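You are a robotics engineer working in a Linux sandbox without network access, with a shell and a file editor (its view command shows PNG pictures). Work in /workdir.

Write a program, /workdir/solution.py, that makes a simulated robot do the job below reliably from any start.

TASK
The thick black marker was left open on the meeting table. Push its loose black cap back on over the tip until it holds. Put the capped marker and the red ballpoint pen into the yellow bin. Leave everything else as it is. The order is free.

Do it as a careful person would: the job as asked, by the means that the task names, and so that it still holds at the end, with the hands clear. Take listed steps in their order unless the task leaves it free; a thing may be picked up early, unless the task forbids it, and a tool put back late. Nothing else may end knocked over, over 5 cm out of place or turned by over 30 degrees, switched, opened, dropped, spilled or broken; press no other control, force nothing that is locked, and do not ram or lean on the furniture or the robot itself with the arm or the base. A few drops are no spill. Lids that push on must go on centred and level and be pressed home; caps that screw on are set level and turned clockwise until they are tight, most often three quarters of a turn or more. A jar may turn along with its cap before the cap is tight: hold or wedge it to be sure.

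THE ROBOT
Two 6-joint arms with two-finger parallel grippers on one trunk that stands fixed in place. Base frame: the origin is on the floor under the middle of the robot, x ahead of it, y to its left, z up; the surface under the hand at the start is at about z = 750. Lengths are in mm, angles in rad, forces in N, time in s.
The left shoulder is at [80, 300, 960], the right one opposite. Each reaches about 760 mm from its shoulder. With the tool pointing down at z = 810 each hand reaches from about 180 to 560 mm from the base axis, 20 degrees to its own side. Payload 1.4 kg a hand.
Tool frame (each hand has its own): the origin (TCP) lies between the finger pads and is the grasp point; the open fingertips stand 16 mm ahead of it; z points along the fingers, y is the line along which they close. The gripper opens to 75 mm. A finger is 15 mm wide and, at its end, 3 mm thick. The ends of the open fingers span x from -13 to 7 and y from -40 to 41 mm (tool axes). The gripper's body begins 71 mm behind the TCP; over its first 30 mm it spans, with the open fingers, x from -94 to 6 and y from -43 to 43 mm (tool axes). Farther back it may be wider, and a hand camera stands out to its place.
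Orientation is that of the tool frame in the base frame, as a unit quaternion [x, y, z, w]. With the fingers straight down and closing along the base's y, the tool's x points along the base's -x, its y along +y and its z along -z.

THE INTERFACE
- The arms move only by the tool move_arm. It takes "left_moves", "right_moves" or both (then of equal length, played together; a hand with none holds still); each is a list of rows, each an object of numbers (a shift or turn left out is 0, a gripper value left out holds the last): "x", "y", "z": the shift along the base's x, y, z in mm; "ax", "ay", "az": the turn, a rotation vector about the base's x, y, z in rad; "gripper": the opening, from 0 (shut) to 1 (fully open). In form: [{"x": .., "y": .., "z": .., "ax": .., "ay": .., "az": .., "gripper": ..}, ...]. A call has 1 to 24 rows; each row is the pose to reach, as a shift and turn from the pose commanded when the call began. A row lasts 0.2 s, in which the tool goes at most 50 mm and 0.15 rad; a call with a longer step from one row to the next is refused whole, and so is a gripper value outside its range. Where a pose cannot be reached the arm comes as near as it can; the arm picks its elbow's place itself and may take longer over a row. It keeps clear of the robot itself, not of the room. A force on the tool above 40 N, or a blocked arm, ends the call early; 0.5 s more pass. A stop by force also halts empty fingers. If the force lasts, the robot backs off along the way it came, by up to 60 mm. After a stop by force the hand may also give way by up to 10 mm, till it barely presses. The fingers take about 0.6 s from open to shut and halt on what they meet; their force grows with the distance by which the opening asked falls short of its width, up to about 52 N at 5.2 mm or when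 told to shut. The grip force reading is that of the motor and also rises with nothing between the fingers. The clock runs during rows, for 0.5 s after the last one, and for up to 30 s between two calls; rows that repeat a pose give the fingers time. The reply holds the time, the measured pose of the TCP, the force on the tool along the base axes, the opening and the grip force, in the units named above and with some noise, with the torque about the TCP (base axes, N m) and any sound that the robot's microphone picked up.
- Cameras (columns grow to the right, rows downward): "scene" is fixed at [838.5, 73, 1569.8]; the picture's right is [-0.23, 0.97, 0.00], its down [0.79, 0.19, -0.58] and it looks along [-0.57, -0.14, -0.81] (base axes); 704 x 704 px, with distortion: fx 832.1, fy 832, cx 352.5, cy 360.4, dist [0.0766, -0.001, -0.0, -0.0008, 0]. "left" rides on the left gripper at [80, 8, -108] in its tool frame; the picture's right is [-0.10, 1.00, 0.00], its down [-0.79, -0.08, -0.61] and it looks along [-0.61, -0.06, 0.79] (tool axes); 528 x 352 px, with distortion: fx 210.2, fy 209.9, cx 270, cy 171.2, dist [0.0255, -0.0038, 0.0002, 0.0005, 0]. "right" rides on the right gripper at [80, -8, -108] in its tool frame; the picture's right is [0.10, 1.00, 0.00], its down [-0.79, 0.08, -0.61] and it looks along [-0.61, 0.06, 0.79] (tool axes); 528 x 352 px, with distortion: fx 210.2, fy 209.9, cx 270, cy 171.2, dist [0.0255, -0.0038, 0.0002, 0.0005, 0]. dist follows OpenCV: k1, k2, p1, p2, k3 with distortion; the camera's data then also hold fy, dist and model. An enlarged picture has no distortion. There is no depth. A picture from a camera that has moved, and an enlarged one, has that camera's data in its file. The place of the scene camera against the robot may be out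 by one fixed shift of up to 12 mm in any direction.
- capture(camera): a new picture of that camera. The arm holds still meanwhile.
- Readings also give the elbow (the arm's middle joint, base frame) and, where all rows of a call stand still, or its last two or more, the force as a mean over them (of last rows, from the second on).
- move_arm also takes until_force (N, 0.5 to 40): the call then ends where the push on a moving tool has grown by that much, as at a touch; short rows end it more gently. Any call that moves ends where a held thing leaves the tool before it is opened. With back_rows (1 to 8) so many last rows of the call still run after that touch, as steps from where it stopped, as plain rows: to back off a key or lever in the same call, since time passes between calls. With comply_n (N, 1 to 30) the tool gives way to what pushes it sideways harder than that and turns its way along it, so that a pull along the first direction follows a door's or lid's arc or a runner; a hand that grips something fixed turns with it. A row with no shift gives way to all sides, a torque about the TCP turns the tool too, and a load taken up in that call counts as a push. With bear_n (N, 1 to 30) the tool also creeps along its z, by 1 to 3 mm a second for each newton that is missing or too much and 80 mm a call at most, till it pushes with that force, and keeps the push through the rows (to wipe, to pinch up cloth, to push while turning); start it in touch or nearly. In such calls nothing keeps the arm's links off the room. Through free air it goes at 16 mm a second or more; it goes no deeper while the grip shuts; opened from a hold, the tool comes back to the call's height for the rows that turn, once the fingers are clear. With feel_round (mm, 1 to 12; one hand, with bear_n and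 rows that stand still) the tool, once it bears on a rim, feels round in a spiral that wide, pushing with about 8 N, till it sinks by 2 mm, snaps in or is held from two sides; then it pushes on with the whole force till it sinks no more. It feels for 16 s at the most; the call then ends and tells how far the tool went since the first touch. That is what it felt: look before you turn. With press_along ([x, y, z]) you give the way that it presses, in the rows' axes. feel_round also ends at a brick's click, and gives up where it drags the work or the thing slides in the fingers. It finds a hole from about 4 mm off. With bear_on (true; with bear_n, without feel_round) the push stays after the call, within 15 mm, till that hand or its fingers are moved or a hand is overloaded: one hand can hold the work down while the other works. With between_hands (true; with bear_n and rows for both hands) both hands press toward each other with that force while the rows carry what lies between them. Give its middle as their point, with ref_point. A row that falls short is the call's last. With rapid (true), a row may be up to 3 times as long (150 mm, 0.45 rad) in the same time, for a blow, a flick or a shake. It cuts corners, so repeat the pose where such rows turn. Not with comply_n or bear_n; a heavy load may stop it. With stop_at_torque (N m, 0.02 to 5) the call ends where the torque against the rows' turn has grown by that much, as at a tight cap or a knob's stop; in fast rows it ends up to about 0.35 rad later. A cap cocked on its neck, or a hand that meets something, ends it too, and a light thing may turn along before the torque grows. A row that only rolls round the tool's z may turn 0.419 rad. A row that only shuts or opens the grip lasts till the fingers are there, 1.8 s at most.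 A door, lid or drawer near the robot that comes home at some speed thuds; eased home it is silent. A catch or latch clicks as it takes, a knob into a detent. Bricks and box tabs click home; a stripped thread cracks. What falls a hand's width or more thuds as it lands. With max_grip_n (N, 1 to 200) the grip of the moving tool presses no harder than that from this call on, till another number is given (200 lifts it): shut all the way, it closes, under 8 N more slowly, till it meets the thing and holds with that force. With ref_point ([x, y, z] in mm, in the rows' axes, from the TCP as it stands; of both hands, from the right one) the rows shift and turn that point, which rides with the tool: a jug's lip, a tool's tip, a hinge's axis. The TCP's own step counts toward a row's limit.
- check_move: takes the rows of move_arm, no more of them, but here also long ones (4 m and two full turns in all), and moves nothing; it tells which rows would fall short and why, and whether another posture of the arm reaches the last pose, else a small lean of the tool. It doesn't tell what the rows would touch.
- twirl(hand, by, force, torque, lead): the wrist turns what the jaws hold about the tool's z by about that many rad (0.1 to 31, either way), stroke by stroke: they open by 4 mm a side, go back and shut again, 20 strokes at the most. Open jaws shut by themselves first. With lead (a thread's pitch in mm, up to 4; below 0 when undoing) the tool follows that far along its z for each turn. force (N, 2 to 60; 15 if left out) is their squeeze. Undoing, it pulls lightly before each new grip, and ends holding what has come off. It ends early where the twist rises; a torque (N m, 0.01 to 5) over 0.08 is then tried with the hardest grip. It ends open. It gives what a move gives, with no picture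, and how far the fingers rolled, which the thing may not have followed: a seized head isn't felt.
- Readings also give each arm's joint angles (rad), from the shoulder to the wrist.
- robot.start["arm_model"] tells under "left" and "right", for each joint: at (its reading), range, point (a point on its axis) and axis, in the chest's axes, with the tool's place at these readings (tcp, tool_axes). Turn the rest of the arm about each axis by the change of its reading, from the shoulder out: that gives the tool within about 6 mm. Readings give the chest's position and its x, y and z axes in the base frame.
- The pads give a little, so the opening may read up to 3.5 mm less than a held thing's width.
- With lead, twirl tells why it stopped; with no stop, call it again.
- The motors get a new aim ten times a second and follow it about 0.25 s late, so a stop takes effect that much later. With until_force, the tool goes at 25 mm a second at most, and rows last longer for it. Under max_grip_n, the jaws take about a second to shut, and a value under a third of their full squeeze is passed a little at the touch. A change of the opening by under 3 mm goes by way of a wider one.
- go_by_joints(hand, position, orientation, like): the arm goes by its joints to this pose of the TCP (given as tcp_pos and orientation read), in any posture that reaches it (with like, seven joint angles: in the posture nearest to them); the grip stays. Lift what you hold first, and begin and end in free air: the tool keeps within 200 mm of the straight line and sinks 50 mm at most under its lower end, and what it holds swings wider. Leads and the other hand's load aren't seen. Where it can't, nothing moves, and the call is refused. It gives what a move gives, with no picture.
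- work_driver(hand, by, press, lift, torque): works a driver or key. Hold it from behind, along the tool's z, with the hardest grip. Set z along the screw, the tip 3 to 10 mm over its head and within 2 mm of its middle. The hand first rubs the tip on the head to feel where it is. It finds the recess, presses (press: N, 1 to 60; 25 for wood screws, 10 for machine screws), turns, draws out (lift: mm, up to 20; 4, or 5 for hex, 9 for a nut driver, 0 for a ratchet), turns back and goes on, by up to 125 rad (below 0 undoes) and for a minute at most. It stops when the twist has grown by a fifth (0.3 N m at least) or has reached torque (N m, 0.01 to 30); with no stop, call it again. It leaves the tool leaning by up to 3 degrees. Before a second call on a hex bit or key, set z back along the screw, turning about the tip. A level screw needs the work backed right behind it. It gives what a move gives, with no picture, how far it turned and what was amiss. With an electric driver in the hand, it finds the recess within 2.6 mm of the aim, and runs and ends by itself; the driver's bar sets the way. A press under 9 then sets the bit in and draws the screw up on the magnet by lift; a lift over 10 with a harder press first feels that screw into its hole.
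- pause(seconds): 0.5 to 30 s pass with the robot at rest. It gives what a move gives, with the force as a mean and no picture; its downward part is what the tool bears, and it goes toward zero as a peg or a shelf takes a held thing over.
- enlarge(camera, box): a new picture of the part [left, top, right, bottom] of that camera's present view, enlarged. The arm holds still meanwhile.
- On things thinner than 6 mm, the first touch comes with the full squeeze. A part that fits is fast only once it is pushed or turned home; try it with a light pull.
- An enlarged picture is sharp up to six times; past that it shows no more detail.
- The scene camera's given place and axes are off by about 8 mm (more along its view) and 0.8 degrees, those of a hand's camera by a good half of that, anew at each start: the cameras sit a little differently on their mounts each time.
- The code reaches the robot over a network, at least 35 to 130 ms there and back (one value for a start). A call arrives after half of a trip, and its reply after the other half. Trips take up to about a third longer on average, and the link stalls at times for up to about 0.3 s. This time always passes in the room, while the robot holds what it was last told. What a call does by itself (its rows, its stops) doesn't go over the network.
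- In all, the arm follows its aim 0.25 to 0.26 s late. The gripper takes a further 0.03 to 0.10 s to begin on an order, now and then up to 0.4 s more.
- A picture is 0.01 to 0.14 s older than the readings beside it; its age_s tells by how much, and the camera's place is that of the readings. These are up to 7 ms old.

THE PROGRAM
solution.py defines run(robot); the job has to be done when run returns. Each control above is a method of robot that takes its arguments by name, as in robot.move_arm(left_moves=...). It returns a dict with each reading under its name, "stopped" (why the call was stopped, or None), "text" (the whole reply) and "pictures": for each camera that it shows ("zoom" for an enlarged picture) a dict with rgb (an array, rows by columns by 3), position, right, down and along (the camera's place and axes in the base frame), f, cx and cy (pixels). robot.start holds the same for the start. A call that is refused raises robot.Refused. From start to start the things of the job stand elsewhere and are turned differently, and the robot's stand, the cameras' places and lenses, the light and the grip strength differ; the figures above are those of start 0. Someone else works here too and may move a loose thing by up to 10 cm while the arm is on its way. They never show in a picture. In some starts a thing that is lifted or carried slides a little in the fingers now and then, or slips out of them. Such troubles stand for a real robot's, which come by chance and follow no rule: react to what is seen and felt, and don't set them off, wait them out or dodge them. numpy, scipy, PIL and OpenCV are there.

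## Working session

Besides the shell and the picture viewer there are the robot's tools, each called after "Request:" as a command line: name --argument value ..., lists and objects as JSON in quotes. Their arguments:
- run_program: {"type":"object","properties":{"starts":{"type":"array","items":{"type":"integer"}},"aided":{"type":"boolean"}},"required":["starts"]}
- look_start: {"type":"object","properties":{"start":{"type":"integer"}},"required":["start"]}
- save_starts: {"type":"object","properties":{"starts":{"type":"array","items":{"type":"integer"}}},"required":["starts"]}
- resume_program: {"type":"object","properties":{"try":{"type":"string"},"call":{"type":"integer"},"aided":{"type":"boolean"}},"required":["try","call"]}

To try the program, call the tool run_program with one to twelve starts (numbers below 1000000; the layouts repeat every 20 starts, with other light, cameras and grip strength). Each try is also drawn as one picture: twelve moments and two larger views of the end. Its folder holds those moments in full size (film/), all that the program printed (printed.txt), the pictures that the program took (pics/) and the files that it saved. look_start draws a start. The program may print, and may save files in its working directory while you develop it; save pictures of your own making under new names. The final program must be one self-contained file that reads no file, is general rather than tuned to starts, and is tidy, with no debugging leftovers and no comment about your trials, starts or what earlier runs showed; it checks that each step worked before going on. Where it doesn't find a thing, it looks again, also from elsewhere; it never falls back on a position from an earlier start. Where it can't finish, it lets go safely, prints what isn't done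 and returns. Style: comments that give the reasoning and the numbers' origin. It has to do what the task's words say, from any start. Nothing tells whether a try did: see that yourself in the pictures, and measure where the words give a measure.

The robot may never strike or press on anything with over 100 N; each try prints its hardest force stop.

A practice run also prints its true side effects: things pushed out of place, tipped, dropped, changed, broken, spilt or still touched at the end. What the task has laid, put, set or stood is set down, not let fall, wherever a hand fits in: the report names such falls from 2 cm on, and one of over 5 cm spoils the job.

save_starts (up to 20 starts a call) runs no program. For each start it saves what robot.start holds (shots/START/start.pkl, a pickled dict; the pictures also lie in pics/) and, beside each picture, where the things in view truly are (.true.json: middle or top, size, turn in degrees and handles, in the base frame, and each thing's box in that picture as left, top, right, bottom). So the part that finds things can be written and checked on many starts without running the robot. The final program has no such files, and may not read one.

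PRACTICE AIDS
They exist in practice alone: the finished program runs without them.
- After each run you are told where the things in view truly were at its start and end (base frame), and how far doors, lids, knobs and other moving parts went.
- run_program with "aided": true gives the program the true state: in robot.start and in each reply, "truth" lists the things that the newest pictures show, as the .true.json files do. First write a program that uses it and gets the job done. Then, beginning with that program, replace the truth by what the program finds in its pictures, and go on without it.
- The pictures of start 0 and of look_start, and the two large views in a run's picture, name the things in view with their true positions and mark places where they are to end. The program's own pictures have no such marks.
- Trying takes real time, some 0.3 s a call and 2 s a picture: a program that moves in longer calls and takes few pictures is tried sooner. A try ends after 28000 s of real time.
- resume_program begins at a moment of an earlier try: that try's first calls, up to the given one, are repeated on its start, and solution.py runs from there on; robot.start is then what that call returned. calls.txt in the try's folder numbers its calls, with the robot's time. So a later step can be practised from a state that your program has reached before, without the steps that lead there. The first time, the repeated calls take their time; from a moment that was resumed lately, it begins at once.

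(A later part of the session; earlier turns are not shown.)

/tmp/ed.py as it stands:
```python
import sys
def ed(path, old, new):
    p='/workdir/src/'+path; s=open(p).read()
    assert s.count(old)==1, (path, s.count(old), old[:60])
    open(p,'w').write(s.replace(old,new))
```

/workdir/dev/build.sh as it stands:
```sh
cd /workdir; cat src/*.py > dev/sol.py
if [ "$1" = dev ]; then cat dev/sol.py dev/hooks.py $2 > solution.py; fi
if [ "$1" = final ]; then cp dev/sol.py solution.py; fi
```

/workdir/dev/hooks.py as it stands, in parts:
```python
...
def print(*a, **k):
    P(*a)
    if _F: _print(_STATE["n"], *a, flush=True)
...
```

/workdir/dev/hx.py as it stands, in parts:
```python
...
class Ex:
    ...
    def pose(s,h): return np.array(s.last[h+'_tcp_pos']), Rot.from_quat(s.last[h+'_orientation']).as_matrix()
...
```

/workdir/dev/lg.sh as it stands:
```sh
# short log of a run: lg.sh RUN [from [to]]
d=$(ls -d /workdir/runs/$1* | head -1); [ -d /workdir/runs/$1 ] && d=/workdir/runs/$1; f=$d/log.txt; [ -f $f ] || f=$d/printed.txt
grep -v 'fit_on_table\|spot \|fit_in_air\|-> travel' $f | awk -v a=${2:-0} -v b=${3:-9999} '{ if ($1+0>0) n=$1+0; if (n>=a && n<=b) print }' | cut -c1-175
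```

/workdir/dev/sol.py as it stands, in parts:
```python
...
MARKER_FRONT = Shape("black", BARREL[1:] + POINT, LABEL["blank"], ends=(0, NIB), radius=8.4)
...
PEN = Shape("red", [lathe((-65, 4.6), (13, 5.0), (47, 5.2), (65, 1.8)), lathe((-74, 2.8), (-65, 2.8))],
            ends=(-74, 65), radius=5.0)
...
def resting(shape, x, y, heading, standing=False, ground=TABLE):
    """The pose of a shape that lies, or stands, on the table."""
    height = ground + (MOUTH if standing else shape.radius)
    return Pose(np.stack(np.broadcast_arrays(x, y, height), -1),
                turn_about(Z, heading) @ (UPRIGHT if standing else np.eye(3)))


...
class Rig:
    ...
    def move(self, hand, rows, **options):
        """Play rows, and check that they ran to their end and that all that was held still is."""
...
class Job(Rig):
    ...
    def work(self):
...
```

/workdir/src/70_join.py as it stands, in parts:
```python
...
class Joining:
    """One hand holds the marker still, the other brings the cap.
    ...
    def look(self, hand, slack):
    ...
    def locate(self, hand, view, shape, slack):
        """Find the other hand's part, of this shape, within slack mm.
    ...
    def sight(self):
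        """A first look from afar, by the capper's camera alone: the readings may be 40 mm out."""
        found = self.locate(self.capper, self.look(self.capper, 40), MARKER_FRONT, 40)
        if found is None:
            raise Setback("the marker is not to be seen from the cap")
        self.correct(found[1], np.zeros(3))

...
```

Request:
run_program --starts '[38,41,43,46,49,52,55,57]' --aided true

```text
start 38: the program ran to its end; ended at 356 s after 197 calls; force stops 0; side effects: none; picture: runs/020_start38/film.png
truly, at the start (base frame, mm): permanent marker middle [319.0, 102.0, 758.0], turned -97.0 degrees; parts bin middle [558.0, -50.0, 805.0], turned 8.0 degrees; ballpoint pen middle [374.0, -237.0, 755.0], turned -70.0 degrees; red pen button middle [308.0, -262.0, 755.0], slid to -0.0 (shut 0.0, open 5.0); pencil middle [460.0, 169.0, 754.0], turned -85.0 degrees; marker cap middle [301.0, -100.0, 771.0], turned -90.0 degrees; ballpoint pen middle [570.0, 595.0, 755.0], turned 169.0 degrees; cable box lid middle [706.0, -100.0, 748.0], turned to -0.0 degrees (shut 0.0, open 105.0); clear pen button middle [584.0, 665.0, 755.0], slid to -0.0 (shut 0.0, open 5.0); ballpoint pen middle [657.0, 618.0, 755.0], turned 26.0 degrees
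truly, at the end (base frame, mm): permanent marker middle [566.0, -96.0, 765.0], turned 94.0 degrees; parts bin middle [558.0, -50.0, 805.0], turned 8.0 degrees; ballpoint pen middle [566.0, -16.0, 761.0], turned -92.0 degrees; pencil middle [460.0, 169.0, 754.0], turned -85.0 degrees; red pen button middle [495.0, -14.0, 761.0], slid to -0.0 (shut 0.0, open 5.0); marker cap middle [620.0, -91.0, 765.0], turned 94.0 degrees; cable box lid middle [706.0, -100.0, 748.0], turned to -0.0 degrees (shut 0.0, open 105.0)
truly, parts that move: red pen button slides from 0 (shut) to 5 (open) mm: -0 at the start, -0 to -0 on the way, -0 at the end; cable box lid turns from 0 (shut) to 105 (open) degrees: -0 at the start, -0 to -0 on the way, -0 at the end; clear pen button slides from 0 (shut) to 5 (open) mm: -0 at the start, -0 to -0 on the way, -0 at the end
0 FAULTS moved {np.str_('pen'), np.str_('marker')} drops {'cap': 1, np.str_('marker'): 1}
11 INJECT move pen [-85. -49.   0.]
14 Setback: the pen is no longer where it was.
56 INJECT move marker [ 36. -70.   0.]
61 Setback: the marker is no longer where it was.
83 INJECT drop marker [320. 237. 827.]
85 Setback: the marker slipped out of the left hand.

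start 41: the program ran to its end; ended at 377 s after 215 calls; force stops 0; side effects: none; picture: runs/020_start41/film.png
truly, at the start (base frame, mm): permanent marker middle [369.0, 152.0, 758.0], turned -97.0 degrees; parts bin middle [601.0, -35.0, 805.0], turned 9.0 degrees; ballpoint pen middle [424.0, -187.0, 755.0], turned -70.0 degrees; red pen button middle [358.0, -212.0, 755.0], slid to -0.0 (shut 0.0, open 5.0); pencil middle [510.0, 219.0, 754.0], turned -85.0 degrees; marker cap middle [351.0, -50.0, 771.0], turned -90.0 degrees; ballpoint pen middle [620.0, 645.0, 755.0], turned 169.0 degrees
truly, at the end (base frame, mm): permanent marker middle [608.0, -58.0, 765.0], turned 75.0 degrees; parts bin middle [594.0, -28.0, 805.0], turned 6.0 degrees; ballpoint pen middle [607.0, 10.0, 761.0], turned -104.0 degrees; pencil middle [510.0, 219.0, 754.0], turned -85.0 degrees; red pen button middle [539.0, 26.0, 761.0], slid to -0.0 (shut 0.0, open 5.0); marker cap middle [660.0, -71.0, 764.0], turned -105.0 degrees
truly, parts that move: red pen button slides from 0 (shut) to 5 (open) mm: -0 at the start, -0 to -0 on the way, -0 at the end; cable box lid turns from 0 (shut) to 105 (open) degrees: -0 at the start, -0 to -0 on the way, -0 at the end
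0 FAULTS moved {np.str_('marker'), np.str_('cap')} drops {'cap': 1, np.str_('marker'): 1}
65 INJECT move marker [-52.  35.   0.]
68 Setback: the marker is no longer where it was.
85 INJECT drop marker [378. 244. 822.]
87 Setback: the marker slipped out of the left hand.
117 INJECT move cap [-96. -15.   0.]
120 Setback: the cap is no longer where it was.

start 43: the program ran to its end; ended at 404 s after 228 calls; force stops 0; side effects: none; picture: runs/020_start43/film.png
truly, at the start (base frame, mm): permanent marker middle [369.0, 102.0, 758.0], turned -97.0 degrees; parts bin middle [617.0, -105.0, 805.0], turned 4.0 degrees; ballpoint pen middle [424.0, -237.0, 755.0], turned -70.0 degrees; red pen button middle [358.0, -262.0, 755.0], slid to -0.0 (shut 0.0, open 5.0); pencil middle [510.0, 169.0, 754.0], turned -85.0 degrees; marker cap middle [351.0, -100.0, 771.0], turned -90.0 degrees; ballpoint pen middle [620.0, 595.0, 755.0], turned 169.0 degrees; cable box lid middle [756.0, -100.0, 748.0], turned to -0.0 degrees (shut 0.0, open 105.0)
truly, at the end (base frame, mm): permanent marker middle [617.0, -65.0, 770.0], turned -95.0 degrees; parts bin middle [617.0, -107.0, 805.0], turned 5.0 degrees; ballpoint pen middle [663.0, -101.0, 761.0], turned -32.0 degrees; pencil middle [510.0, 169.0, 754.0], turned -85.0 degrees; red pen button middle [625.0, -160.0, 761.0], slid to -0.0 (shut 0.0, open 5.0); marker cap middle [671.0, -69.0, 773.0], turned -86.0 degrees; cable box lid middle [756.0, -100.0, 748.0], turned to -0.0 degrees (shut 0.0, open 105.0)
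truly, parts that move: red pen button slides from 0 (shut) to 5 (open) mm: -0 at the start, -0 to -0 on the way, -0 at the end; cable box lid turns from 0 (shut) to 105 (open) degrees: -0 at the start, -0 to -0 on the way, -0 at the end; white pen button slides from 0 (shut) to 5 (open) mm: -0 at the start, -0 to -0 on the way, -0 at the end
0 FAULTS moved {np.str_('marker'), np.str_('capped')} drops {'cap': 1, np.str_('pen'): 0}
22 INJECT drop pen [ 383. -255.  817.]
24 Setback: the pen slipped out of the right hand.
76 INJECT move marker [ 58. -54.   0.]
80 Setback: the marker is no longer where it was.
177 INJECT move marker [61. 59.  0.]
182 Setback: the marker is no longer where it was.

start 46: the program ran to its end; ended at 363 s after 206 calls; force stops 0; side effects: none; picture: runs/020_start46/film.png
truly, at the start (base frame, mm): permanent marker middle [319.0, 202.0, 758.0], turned -97.0 degrees; parts bin middle [581.0, -41.0, 805.0], turned 103.0 degrees; ballpoint pen middle [374.0, -137.0, 755.0], turned -70.0 degrees; pencil middle [460.0, 269.0, 754.0], turned -85.0 degrees; red pen button middle [308.0, -162.0, 755.0], slid to -0.0 (shut 0.0, open 5.0); marker cap middle [301.0, 0.0, 771.0], turned -90.0 degrees; cable box lid middle [706.0, 0.0, 748.0], turned to -0.0 degrees (shut 0.0, open 105.0)
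truly, at the end (base frame, mm): permanent marker middle [603.0, -46.0, 765.0], turned -162.0 degrees; parts bin middle [579.0, -40.0, 805.0], turned 103.0 degrees; ballpoint pen middle [628.0, -28.0, 761.0], turned -167.0 degrees; pencil middle [460.0, 269.0, 754.0], turned -85.0 degrees; marker cap middle [619.0, -98.0, 764.0], turned -162.0 degrees; red pen button middle [610.0, 40.0, 761.0], slid to -0.0 (shut 0.0, open 5.0); cable box lid middle [706.0, 0.0, 748.0], turned to -0.0 degrees (shut 0.0, open 105.0)
truly, parts that move: red pen button slides from 0 (shut) to 5 (open) mm: -0 at the start, -0 to -0 on the way, -0 at the end; cable box lid turns from 0 (shut) to 105 (open) degrees: -0 at the start, -0 to -0 on the way, -0 at the end
0 FAULTS moved {np.str_('pen'), np.str_('cap')} drops {'cap': 0, np.str_('marker'): 1}
11 INJECT move pen [-34.  25.   0.]
60 INJECT drop marker [351. 202. 823.]
62 Setback: the marker slipped out of the left hand.
85 INJECT move cap [10. 69.  0.]
88 Setback: the cap is no longer where it was.
109 INJECT drop cap [299.  10. 840.]
111 Setback: the cap slipped out of the right hand.

start 49: the program ran to its end; ended at 366 s after 201 calls; force stops 0; side effects: none; picture: runs/020_start49/film.png
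truly, at the start (base frame, mm): permanent marker middle [319.0, 152.0, 758.0], turned -97.0 degrees; parts bin middle [489.0, -22.0, 805.0], turned -87.0 degrees; ballpoint pen middle [374.0, -187.0, 755.0], turned -70.0 degrees; pencil middle [460.0, 219.0, 754.0], turned -85.0 degrees; red pen button middle [308.0, -212.0, 755.0], slid to -0.0 (shut 0.0, open 5.0); marker cap middle [301.0, -50.0, 771.0], turned -90.0 degrees; ballpoint pen middle [570.0, 645.0, 755.0], turned 169.0 degrees; cable box lid middle [706.0, -50.0, 748.0], turned to -0.0 degrees (shut 0.0, open 105.0); white pen button middle [688.0, 605.0, 755.0], slid to -0.0 (shut 0.0, open 5.0)
truly, at the end (base frame, mm): permanent marker middle [496.0, -21.0, 765.0], turned 176.0 degrees; parts bin middle [489.0, -22.0, 805.0], turned -87.0 degrees; ballpoint pen middle [528.0, -15.0, 761.0], turned -4.0 degrees; pencil middle [460.0, 219.0, 754.0], turned -85.0 degrees; red pen button middle [523.0, -85.0, 761.0], slid to -0.0 (shut 0.0, open 5.0); marker cap middle [499.0, 33.0, 765.0], turned 176.0 degrees; cable box lid middle [706.0, -50.0, 748.0], turned to -0.0 degrees (shut 0.0, open 105.0)
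truly, parts that move: red pen button slides from 0 (shut) to 5 (open) mm: -0 at the start, -0 to -0 on the way, -0 at the end; cable box lid turns from 0 (shut) to 105 (open) degrees: -0 at the start, -0 to -0 on the way, -0 at the end; white pen button slides from 0 (shut) to 5 (open) mm: -0 at the start, -0 to -0 on the way, -0 at the end
0 FAULTS moved {np.str_('marker'), np.str_('pen')} drops {'cap': 1, np.str_('capped'): 1}
14 INJECT move pen [ 83. -40.   0.]
17 Setback: the pen is no longer where it was.
54 INJECT move marker [-54. -61.   0.]
58 Setback: the marker is no longer where it was.
171 INJECT drop capped [292.  91. 825.]
173 Setback: the marker slipped out of the left hand.

start 52: the program ran to its end; ended at 369 s after 190 calls; force stops 0; side effects: none; picture: runs/020_start52/film.png
truly, at the start (base frame, mm): permanent marker middle [319.0, 152.0, 758.0], turned -97.0 degrees; parts bin middle [579.0, -124.0, 805.0], turned 74.0 degrees; ballpoint pen middle [374.0, -187.0, 755.0], turned -70.0 degrees; pencil middle [460.0, 219.0, 754.0], turned -85.0 degrees; red pen button middle [308.0, -212.0, 755.0], slid to -0.0 (shut 0.0, open 5.0); marker cap middle [301.0, -50.0, 771.0], turned -90.0 degrees; ballpoint pen middle [570.0, 645.0, 755.0], turned 169.0 degrees; cable box lid middle [706.0, -50.0, 748.0], turned to -0.0 degrees (shut 0.0, open 105.0)
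truly, at the end (base frame, mm): permanent marker middle [603.0, -141.0, 765.0], turned 168.0 degrees; parts bin middle [579.0, -124.0, 805.0], turned 74.0 degrees; ballpoint pen middle [621.0, -136.0, 761.0], turned -12.0 degrees; pencil middle [460.0, 219.0, 754.0], turned -85.0 degrees; red pen button middle [607.0, -205.0, 761.0], slid to -0.0 (shut 0.0, open 5.0); marker cap middle [613.0, -88.0, 764.0], turned -12.0 degrees; cable box lid middle [706.0, -50.0, 748.0], turned to -0.0 degrees (shut 0.0, open 105.0)
truly, parts that move: red pen button slides from 0 (shut) to 5 (open) mm: -0 at the start, -0 to -0 on the way, -0 at the end; cable box lid turns from 0 (shut) to 105 (open) degrees: -0 at the start, -0 to -0 on the way, -0 at the end; white pen button slides from 0 (shut) to 5 (open) mm: -0 at the start, -0 to -0 on the way, -0 at the end
0 FAULTS moved {np.str_('pen'), np.str_('capped')} drops {'cap': 1, np.str_('capped'): 1}
11 INJECT move pen [ 20. -84.   0.]
14 Setback: the pen is no longer where it was.
141 INJECT drop capped [390.  10. 827.]
143 Setback: the marker slipped out of the left hand.
148 INJECT move marker [-9. 87.  0.]
153 Setback: the marker is no longer where it was.

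start 55: the program ran to its end; ended at 329 s after 172 calls; force stops 0; side effects: red pen was dropped, not set down; ballpoint pen was let fall 13 cm into its place; picture: runs/020_start55/film.png
truly, at the start (base frame, mm): permanent marker middle [319.0, 102.0, 758.0], turned -97.0 degrees; parts bin middle [546.0, -59.0, 805.0], turned 23.0 degrees; ballpoint pen middle [374.0, -237.0, 755.0], turned -70.0 degrees; red pen button middle [308.0, -262.0, 755.0], slid to -0.0 (shut 0.0, open 5.0); pencil middle [460.0, 169.0, 754.0], turned -85.0 degrees; marker cap middle [301.0, -100.0, 771.0], turned -90.0 degrees; ballpoint pen middle [570.0, 595.0, 755.0], turned 169.0 degrees; cable box lid middle [706.0, -100.0, 748.0], turned to -0.0 degrees (shut 0.0, open 105.0); clear pen button middle [584.0, 665.0, 755.0], slid to -0.0 (shut 0.0, open 5.0); ballpoint pen middle [657.0, 618.0, 755.0], turned 26.0 degrees
truly, at the end (base frame, mm): permanent marker middle [546.0, -44.0, 765.0], turned -78.0 degrees; parts bin middle [547.0, -62.0, 805.0], turned 24.0 degrees; ballpoint pen middle [534.0, -81.0, 761.0], turned -86.0 degrees; pencil middle [460.0, 169.0, 754.0], turned -85.0 degrees; red pen button middle [464.0, -87.0, 761.0], slid to -0.0 (shut 0.0, open 5.0); marker cap middle [600.0, -34.0, 764.0], turned -78.0 degrees; cable box lid middle [706.0, -100.0, 748.0], turned to -0.0 degrees (shut 0.0, open 105.0); ballpoint pen middle [657.0, 618.0, 755.0], turned 26.0 degrees
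truly, parts that move: red pen button slides from 0 (shut) to 5 (open) mm: -0 at the start, -0 to -0 on the way, -0 at the end; cable box lid turns from 0 (shut) to 105 (open) degrees: -0 at the start, -0 to -0 on the way, -0 at the end; clear pen button slides from 0 (shut) to 5 (open) mm: -0 at the start, -0 to -0 on the way, -0 at the end
0 FAULTS moved {np.str_('pen'), np.str_('marker')} drops {'cap': 1, np.str_('pen'): 1}
11 INJECT move pen [-11. -39.   0.]
24 INJECT drop pen [492. -84. 905.]
26 Setback: the pen slipped out of the right hand.
34 INJECT move marker [ 23. -84.   0.]
39 Setback: the marker is no longer where it was.

start 57: the program ran to its end; ended at 281 s after 177 calls; force stops 0; side effects: none; picture: runs/020_start57/film.png
truly, at the start (base frame, mm): permanent marker middle [319.0, 202.0, 758.0], turned -97.0 degrees; parts bin middle [509.0, 26.0, 805.0], turned -174.0 degrees; ballpoint pen middle [374.0, -137.0, 755.0], turned -70.0 degrees; pencil middle [460.0, 269.0, 754.0], turned -85.0 degrees; red pen button middle [308.0, -162.0, 755.0], slid to -0.0 (shut 0.0, open 5.0); marker cap middle [301.0, 0.0, 771.0], turned -90.0 degrees; cable box lid middle [706.0, 0.0, 748.0], turned to -0.0 degrees (shut 0.0, open 105.0)
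truly, at the end (base frame, mm): permanent marker middle [514.0, -3.0, 765.0], turned -78.0 degrees; parts bin middle [509.0, 26.0, 805.0], turned -174.0 degrees; ballpoint pen middle [517.0, 68.0, 761.0], turned -74.0 degrees; pencil middle [460.0, 269.0, 754.0], turned -85.0 degrees; red pen button middle [450.0, 47.0, 761.0], slid to -0.0 (shut 0.0, open 5.0); marker cap middle [568.0, 7.0, 765.0], turned 102.0 degrees; usb charger middle [704.0, 55.0, 685.0], turned -90.0 degrees; cable box lid middle [706.0, 0.0, 748.0], turned to -0.0 degrees (shut 0.0, open 105.0)
truly, parts that move: red pen button slides from 0 (shut) to 5 (open) mm: -0 at the start, -0 to -0 on the way, -0 at the end; cable box lid turns from 0 (shut) to 105 (open) degrees: -0 at the start, -0 to -0 on the way, -0 at the end
0 FAULTS moved {np.str_('capped'), np.str_('marker')} drops {'cap': 0, np.str_('capped'): 0}
39 INJECT move marker [20. 40.  0.]
42 Setback: the hand has no room at the marker.
95 INJECT drop cap [294.  18. 841.]
97 Setback: the cap slipped out of the right hand.
140 INJECT drop capped [319. 169. 892.]
142 Setback: the marker slipped out of the left hand.
144 INJECT move marker [-17.  59.   0.]
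```

```bash
cd /workdir; (cd dev; python3 t26.py 020 | grep bin); bash dev/lg.sh 020_start41 180 215; bash dev/lg.sh 020_start43 195 228
```

```text
020_start41 208 left bin [-8.  7.] -3.0 ask {'x': -62, 'y': 52, 'z': 141}   z 905.7 elbow 1.17
020_start46 38 right bin [-3.  0.] 1.0 ask {}  grip z 781.2 elbow 0.73
020_start55 169 right bin [ 1. -3.] 1.0 ask {}  grip z 778.8 elbow 0.94
181  293.5   -> touch_down [384.4 225.1 767.3] hd-80 lean21 vs goal [ 2.5 -1.1 -3.9] F [-3.6, 0.1, 5.4]
181  293.5 let_go left [ 0.  0. 55.]
182  294.7   -> grip left 29.8
183  296.7   -> let_go [383.9 225.6 817.0] hd-80 lean21
183  296.7 put_away marker
183  296.7 find marker
184  296.7   -> confirm True [382.5 238.1 754.7] hd-80 el0 TRUE [384.0, 242.0, 759.0] yaw 9.0 tilt 90
184  296.7 pick marker left grasp [-43.4 0.0 39.6] hd180 el35 lim 8
189  321.9   -> track 0.86 [381.4 236.8 755.6] hd-80 el0 TRUE [384.0, 242.0, 759.0] yaw 9.0 tilt 90
191  324.1   -> track 0.78 [382.9 237.3 756.6] hd-80 el0 TRUE [384.0, 242.0, 759.0] yaw 9.0 tilt 90
193  327.7   -> touch_down [373.3 295.3 766.3] hd99 lean34 vs goal [-0.1  0.5  2.1] F [-1.7, 0.8, 7.1]
195  331.6   -> shut left 15.5
197  333.4   -> check_grasp left True grasp [-46.4 -0.5 43.5] hd-179 el33 held [382.6 232.9 807.6] hd-80 el1 TRUE [382.0, 241.0, 810.0] yaw 9.0 tilt 90
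197  333.4 put_away marker
197  333.4    place_in_bin left [6.8 -31.4 23.8] hd-19 el-7 room 8.4
201  343.0   -> check_grasp left True grasp [-46.4 1.2 44.2] hd178 el33 held [552.6 -15.2 894.9] hd-7 el-9 TRUE [546.0, -20.0, 904.0] yaw 88.0 tilt 97
202  343.0   -> measure_bin True [605.1 -27.0 744.7] hd8 el0 tilt [-0.7  2.6  0. ] TRUE [602.0, -35.0, 805.0] yaw 9.0 tilt 0
206  353.0   -> touch_down [561.5 -44.6 783.8] hd177 lean29 vs goal [ 4.4 -2.7 -3.6] F [-0.9, 0.9, 2.1]
206  353.0 let_go left [-61.  49. 135.]
207  354.3   -> grip left 29.7
208  357.3   -> let_go [495.9 8.2 905.7] hd177 lean28
208  357.3 put_away marker
208  357.3 find marker
208  357.3 overlook [620. -60. 750.]
213  368.3   -> confirm True [615.2 -58.9 762.7] hd-13 el0 TRUE [608.0, -58.0, 765.0] yaw 75.0 tilt 90
213  368.3 recover
215  377.2 END real 636 cpu 89
196  353.0   -> track 0.85 [323.1 4.5 756.3] hd61 el0 TRUE [324.0, 2.0, 759.0] yaw -31.0 tilt 90
198  355.4   -> track 0.79 [323.5 3.0 757.9] hd61 el0 TRUE [324.0, 2.0, 759.0] yaw -31.0 tilt 90
200  358.8   -> touch_down [298.7 -43.1 767.6] hd-118 lean0 vs goal [0.7 1.5 2.1] F [0.3, -0.2, 6.1]
202  362.5   -> shut right 15.9
204  364.2   -> check_grasp right True grasp [-51.9 0.2 11.5] hd-179 el1 held [321.8 3.7 805.1] hd61 el-1 TRUE [321.0, 4.0, 807.0] yaw -31.0 tilt 90
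204  364.2 put_away marker
204  364.2    place_in_bin right [-2.1 27.4 22.9] hd-8 el6 room 11.6
207  371.8   -> check_grasp right True grasp [-52.2 0.2 11.8] hd-179 el1 held [588.3 -128.1 900.7] hd-2 el6 TRUE [586.0, -131.0, 905.0] yaw -63.0 tilt 82
208  371.8   -> measure_bin True [619.0 -101.0 746.4] hd7 el0 tilt [1.5 1.3 0. ] TRUE [617.0, -105.0, 805.0] yaw 4.0 tilt 0
208  371.8 put_away marker
208  371.8    place_in_bin right [-0.8 28.9 23.2] hd-10 el7 room 10.6
211  375.6   -> check_grasp right True grasp [-52.1 0.1 11.8] hd-179 el1 held [594.0 -125.7 904.6] hd-2 el6 TRUE [591.0, -127.0, 908.0] yaw -54.0 tilt 82
212  375.6   -> measure_bin True [619.5 -102.6 746.5] hd6 el0 tilt [1.5 1.  0. ] TRUE [617.0, -105.0, 805.0] yaw 4.0 tilt 0
219  385.9   -> touch_down [566.0 -73.0 774.8] hd175 lean25 vs goal [4.1 2.1 2.4] F [-7.1, -2.4, 2.9]
219  385.9 let_go right [-25. -54. 135.]
220  387.1   -> grip right 29.6
221  389.8   -> let_go [538.1 -129.0 893.6] hd175 lean25
221  389.8 put_away marker
221  389.8 find marker
222  389.8   -> confirm False [619.4 -72.0 764.4] hd-3 el0 TRUE [617.0, -65.0, 770.0] yaw -95.0 tilt 86
222  389.8 overlook [619. -72. 750.]
226  396.9   -> confirm True [602.4 -60.2 765.3] hd-3 el0 TRUE [617.0, -65.0, 770.0] yaw -95.0 tilt 86
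226  396.9 recover
228  404.2 END real 645 cpu 99
```

```bash
cd /workdir && bash dev/lg.sh 020_start46 108 165; bash dev/lg.sh 020_start57 95 140 | head -24; cat dev/t31.py
```

```text
108  179.0   -> shut right 19.6
109  180.8 INJECT drop cap [299.  10. 840.]
111  183.6 Setback: the cap slipped out of the right hand.
111  183.6 recover
112  184.8   -> grip right 30.2
112  184.8 put_cap_on
112  184.8 find cap
113  184.8   -> confirm True [296.9 4.3 781.7] hd0 el-90 TRUE [302.0, 5.0, 771.0] yaw -89.0 tilt 0
113  184.8 pick cap right grasp [-2.0 0.0 13.5] hd0 el70 lim 99
116  187.8   -> track 0.87 [299.1 6.7 772.3] hd0 el-90 TRUE [302.0, 5.0, 771.0] yaw -89.0 tilt 0
118  189.8   -> track 0.85 [297.0 11.5 770.0] hd0 el-90 TRUE [302.0, 5.0, 771.0] yaw -89.0 tilt 0
120  191.8   -> track 0.82 [292.9 16.2 768.0] hd0 el-90 TRUE [302.0, 5.0, 771.0] yaw -89.0 tilt 0
123  196.7   -> shut right 19.0
125  198.5   -> check_grasp right True grasp [-3.3 2.6 9.3] hd-1 el69 held [290.1 14.0 828.6] hd-64 el-88 TRUE [299.0, 5.0, 829.0] yaw -92.0 tilt 1
125  198.5 put_cap_on
130  214.5   -> check_grasp left True grasp [-17.1 0.1 7.6] hd0 el23 held [352.4 112.2 876.0] hd-72 el34 TRUE [352.0, 115.0, 877.0] yaw -150.0 tilt 53
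131  214.5   -> sight None gap 64.5 miss 18.1 angle 1.7 ahead 0.0 offset [-4.6 13.2 -8.1] [0. 0. 0.]
134  217.2   -> measure True gap 19.0 miss 1.5 angle 1.8 ahead 0.0 offset [-6.3 10.2 -7.5] [-0.   1.2  0.9]
139  221.8   -> measure True gap 2.0 miss 2.1 angle 0.7 ahead 0.0 offset [-5.4 10.6 -6.3] [-0.   0.7  0.6]
144  225.8   -> measure True gap 6.0 miss 3.6 angle 0.4 ahead 0.0 offset [-4.7 10.4 -5.7] [-0.   0.7  1. ]
149  229.9   -> measure True gap 5.0 miss 1.4 angle 0.2 ahead 0.0 offset [-5.4 10.5 -4.7] [-0.   0.6  1.1]
153  233.4   -> measure True gap -16.2 miss 1.1 angle 0.5 ahead 0.0 offset [-5.4  9.9 -4.8] [-0.   0.9  1.2]
155  236.3   -> advance None gap -26.6 miss 0.4 angle 0.3 ahead -1.3 offset [-5.4  9.9 -4.8] [-0.   0.9  1.2]
156  237.5   -> advance None gap -32.6 miss 0.3 angle 0.2 ahead -1.3 offset [-5.4  9.9 -4.8] [-0.   0.9  1.2]
157  238.9   -> advance None gap -33.6 miss 1.0 angle 0.2 ahead 3.7 offset [-5.4  9.9 -4.8] [-0.   0.9  1.2]
158  240.3    !! move_arm None ['heard: snap']
158  240.3   -> advance None gap -35.3 miss 0.3 angle 1.4 ahead 8.0 offset [-5.4  9.9 -4.8] [-0.   0.9  1.2]
159  242.2   -> advance None gap -32.6 miss 2.2 angle 1.4 ahead -3.3 offset [-5.4  9.9 -4.8] [-0.   0.9  1.2]
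159  242.2   -> holds True gap -32.6 miss 2.2 angle 1.4 ahead -3.3 offset [-5.4  9.9 -4.8] [-0.   0.9  1.2]
160  243.4   -> grip right 44.5
163  249.9   -> check_grasp left True grasp [-17.8 0.1 8.4] hd0 el23 held [351.3 112.5 872.3] hd-73 el33 TRUE [352.0, 116.0, 874.0] yaw -150.0 tilt 54
163  249.9 put_away marker
163  249.9    place_in_bin left [-9.6 -17.3 21.1] hd166 el-5 room 10.2
 95  151.0 INJECT drop cap [294.  18. 841.]
 97  153.7 Setback: the cap slipped out of the right hand.
 97  153.7 recover
 98  154.8   -> grip right 29.6
 98  154.8 put_cap_on
 98  154.8 find cap
 99  154.8   -> confirm True [294.5 31.4 765.5] hd0 el-90 TRUE [300.0, 0.0, 771.0] yaw -88.0 tilt 0
 99  154.8 pick cap right grasp [-2.0 0.0 13.5] hd0 el70 lim 99
102  157.5   -> track 0.94 [285.0 29.4 764.7] hd0 el-90 TRUE [300.0, 0.0, 771.0] yaw -88.0 tilt 0
105  159.9   -> track 0.97 [285.6 27.8 768.5] hd0 el-90 TRUE [300.0, 0.0, 771.0] yaw -88.0 tilt 0
107  161.6   -> track 0.97 [288.0 23.9 771.2] hd0 el-90 TRUE [300.0, 0.0, 771.0] yaw -88.0 tilt 0
111  167.2   -> shut right 19.2
113  169.0   -> check_grasp right True grasp [-0.5 2.2 12.9] hd-5 el66 held [289.6 25.8 830.1] hd-36 el-86 TRUE [300.0, 3.0, 828.0] yaw -91.0 tilt 1
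113  169.0 put_cap_on
118  184.3   -> check_grasp left True grasp [-18.4 0.3 8.6] hd0 el12 held [313.4 173.1 875.1] hd-72 el34 TRUE [314.0, 179.0, 882.0] yaw -54.0 tilt 52
119  184.3   -> sight None gap 74.6 miss 40.0 angle 0.9 ahead 0.0 offset [-14.9  29.8 -19.7] [0. 0. 0.]
122  186.9   -> measure True gap 10.1 miss 5.6 angle 6.1 ahead 0.0 offset [ -6.3  22.7 -20.9] [-0.1  6.4 -0.4]
127  190.7   -> measure True gap 2.1 miss 0.7 angle 1.0 ahead 0.0 offset [ -7.6  22.7 -19.4] [-0.1  6.5 -0. ]
131  194.1   -> measure False gap -17.5 miss 1.0 angle 0.2 ahead 0.0 offset [ -7.6  22.7 -19.4] [-0.1  6.5 -0. ]
132  195.8   -> advance None gap -23.6 miss 1.5 angle 0.1 ahead -0.1 offset [ -7.6  22.7 -19.4] [-0.1  6.5 -0. ]
133  197.0   -> advance None gap -28.9 miss 2.3 angle 0.1 ahead 0.6 offset [ -7.6  22.7 -19.4] [-0.1  6.5 -0. ]
134  198.1   -> advance None gap -34.2 miss 2.2 angle 0.3 ahead 1.3 offset [ -7.6  22.7 -19.4] [-0.1  6.5 -0. ]
135  199.3   -> advance None gap -34.5 miss 1.9 angle 1.1 ahead 7.0 offset [ -7.6  22.7 -19.4] [-0.1  6.5 -0. ]
136  200.6    !! move_arm None ['heard: snap']
from dv import *
import rp,sys
def show(run,ns,h,name,tilt):
    r=rp.Rec(run); hand=Hand(h,r.reply(0))
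    for n in ns:
        nm,kw,o=r.log[n]
        if nm!='move_arm': continue
        hand.read(o); T={t['name']:t for t in o.get('truth',[]) if t['centre'][1]<560}
        b=T.get('parts bin'); it=T.get(name)
        if not b: print(n,nm,'no truth'); continue
        B=resting(BIN,b['centre'][0],b['centre'][1],rad(b['yaw']))
        print(n,nm,'tcp',hand.pose.p.round(1),'gap',hand.gap,'bin',b['centre'],b['yaw'],'item',it and (it['centre'],it['yaw'],it['tilt']),'F',o[h+'_contact_force'])
        P=hand.pose.turned(turn(-rad(np.array(tilt))),hand.pose.p).shifted(off)
        c,rr,_=hand.balls(P,hand.gap,None); d=bin_distance(c,B,True)-rr
        for k in np.argsort(d)[:3]: print('      ',k,P.inverse()(c[k]).round(),'in bin',B.inverse()(c[k]).round(),'%.1f'%d[k])
```

```bash
cd /workdir && grep -h -- "-> sight" runs/01[5-9]*/log.txt runs/020*/log.txt | sed 's/.*offset \[//; s/\].*//' | python3 -c "
import sys,numpy as np
a=np.array([[float(x) for x in l.split()] for l in sys.stdin]); n=np.linalg.norm(a,axis=1); print(len(a),np.sort(n).round()[::-1][:20], np.abs(a).max(0))"; grep -h Setback runs/01[6-8]*/printed.txt runs/020*/printed.txt | sed 's/^[0-9]* //' | sort | uniq -c | sort -rn; grep -c -- "-> measure False" runs/01[78]*/log.txt runs/020*/log.txt | grep -v ":0"
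cat > dev/e7.py <<'EOF'
def _experiment(robot):
    job = Job(robot)
    rnd = np.random.default_rng(int(abs(robot.start["pictures"]["scene"]["position"][0]) * 10) + _SEED)
    todo = ["cap"] + [str(rnd.choice(["cap", "marker", "both"]))]
    print("FAULTS", todo)
    job.put_in.append(job.pen); job.pen.pose = resting(PEN, 2000, 0, 0.0)
    sight = Joining.sight
    def sight2(s):
        sight(s)
        if todo:
            k = todo.pop(0)
            hands = [h for h in job.hands if k in (h.item.name, "both")]
            print("INJECT drop", k, hands[0].pose.p.round())
            for hand in hands: robot.move_arm(**{hand.name + "_moves": [{"gripper": 0.45}] * 3}); robot.move_arm(**{hand.name + "_moves": [{"gripper": 0.0}] * 4})
            job.move(hand, [{"gripper": 0.0}] * 1)
    Joining.sight = sight2
    job.work()
_MAX = 520; _SEED = 0
EOF
python3 - <<'EOF'
import sys; sys.path.insert(0,'/tmp')
from ed import ed
ed('70_join.py','''the readings may be 40 mm out."""
        found = self.locate(self.capper, self.look(self.capper, 40), MARKER_FRONT, 40)''','''the readings may be 40 mm out."""
        found = self.locate(self.capper, self.look(self.capper, 46), MARKER_FRONT, 46)''')
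EOF
bash dev/build.sh dev dev/e7.py
```

```text
40 [40. 39. 39. 36. 34. 33. 33. 26. 26. 26. 25. 25. 25. 25. 24. 24. 23. 22.
 22. 22.] [23.3 33.8 29.6]
     18 Setback: no hand can get at the marker.
      9 Setback: the marker is no longer where it was.
      6 Setback: the marker slipped out of the left hand.
      3 Setback: the pen is no longer where it was.
      3 Setback: the marker slipped out of the right hand.
      2 Setback: the pen slipped out of the right hand.
      2 Setback: the hand has no room at the marker.
      2 Setback: the cap slipped out of the right hand.
      2 Setback: the cap is no longer where it was.
      2 Setback: the cap has come off.
      2 Setback: the bin has been moved.
      1 Setback: the left arm does not get where it is sent.
      1 Setback: the fingers did not close on the cap.
      1 Setback: the bin is not where it seemed to be.
runs/017_start38/log.txt:1
runs/020_start57/log.txt:1
```

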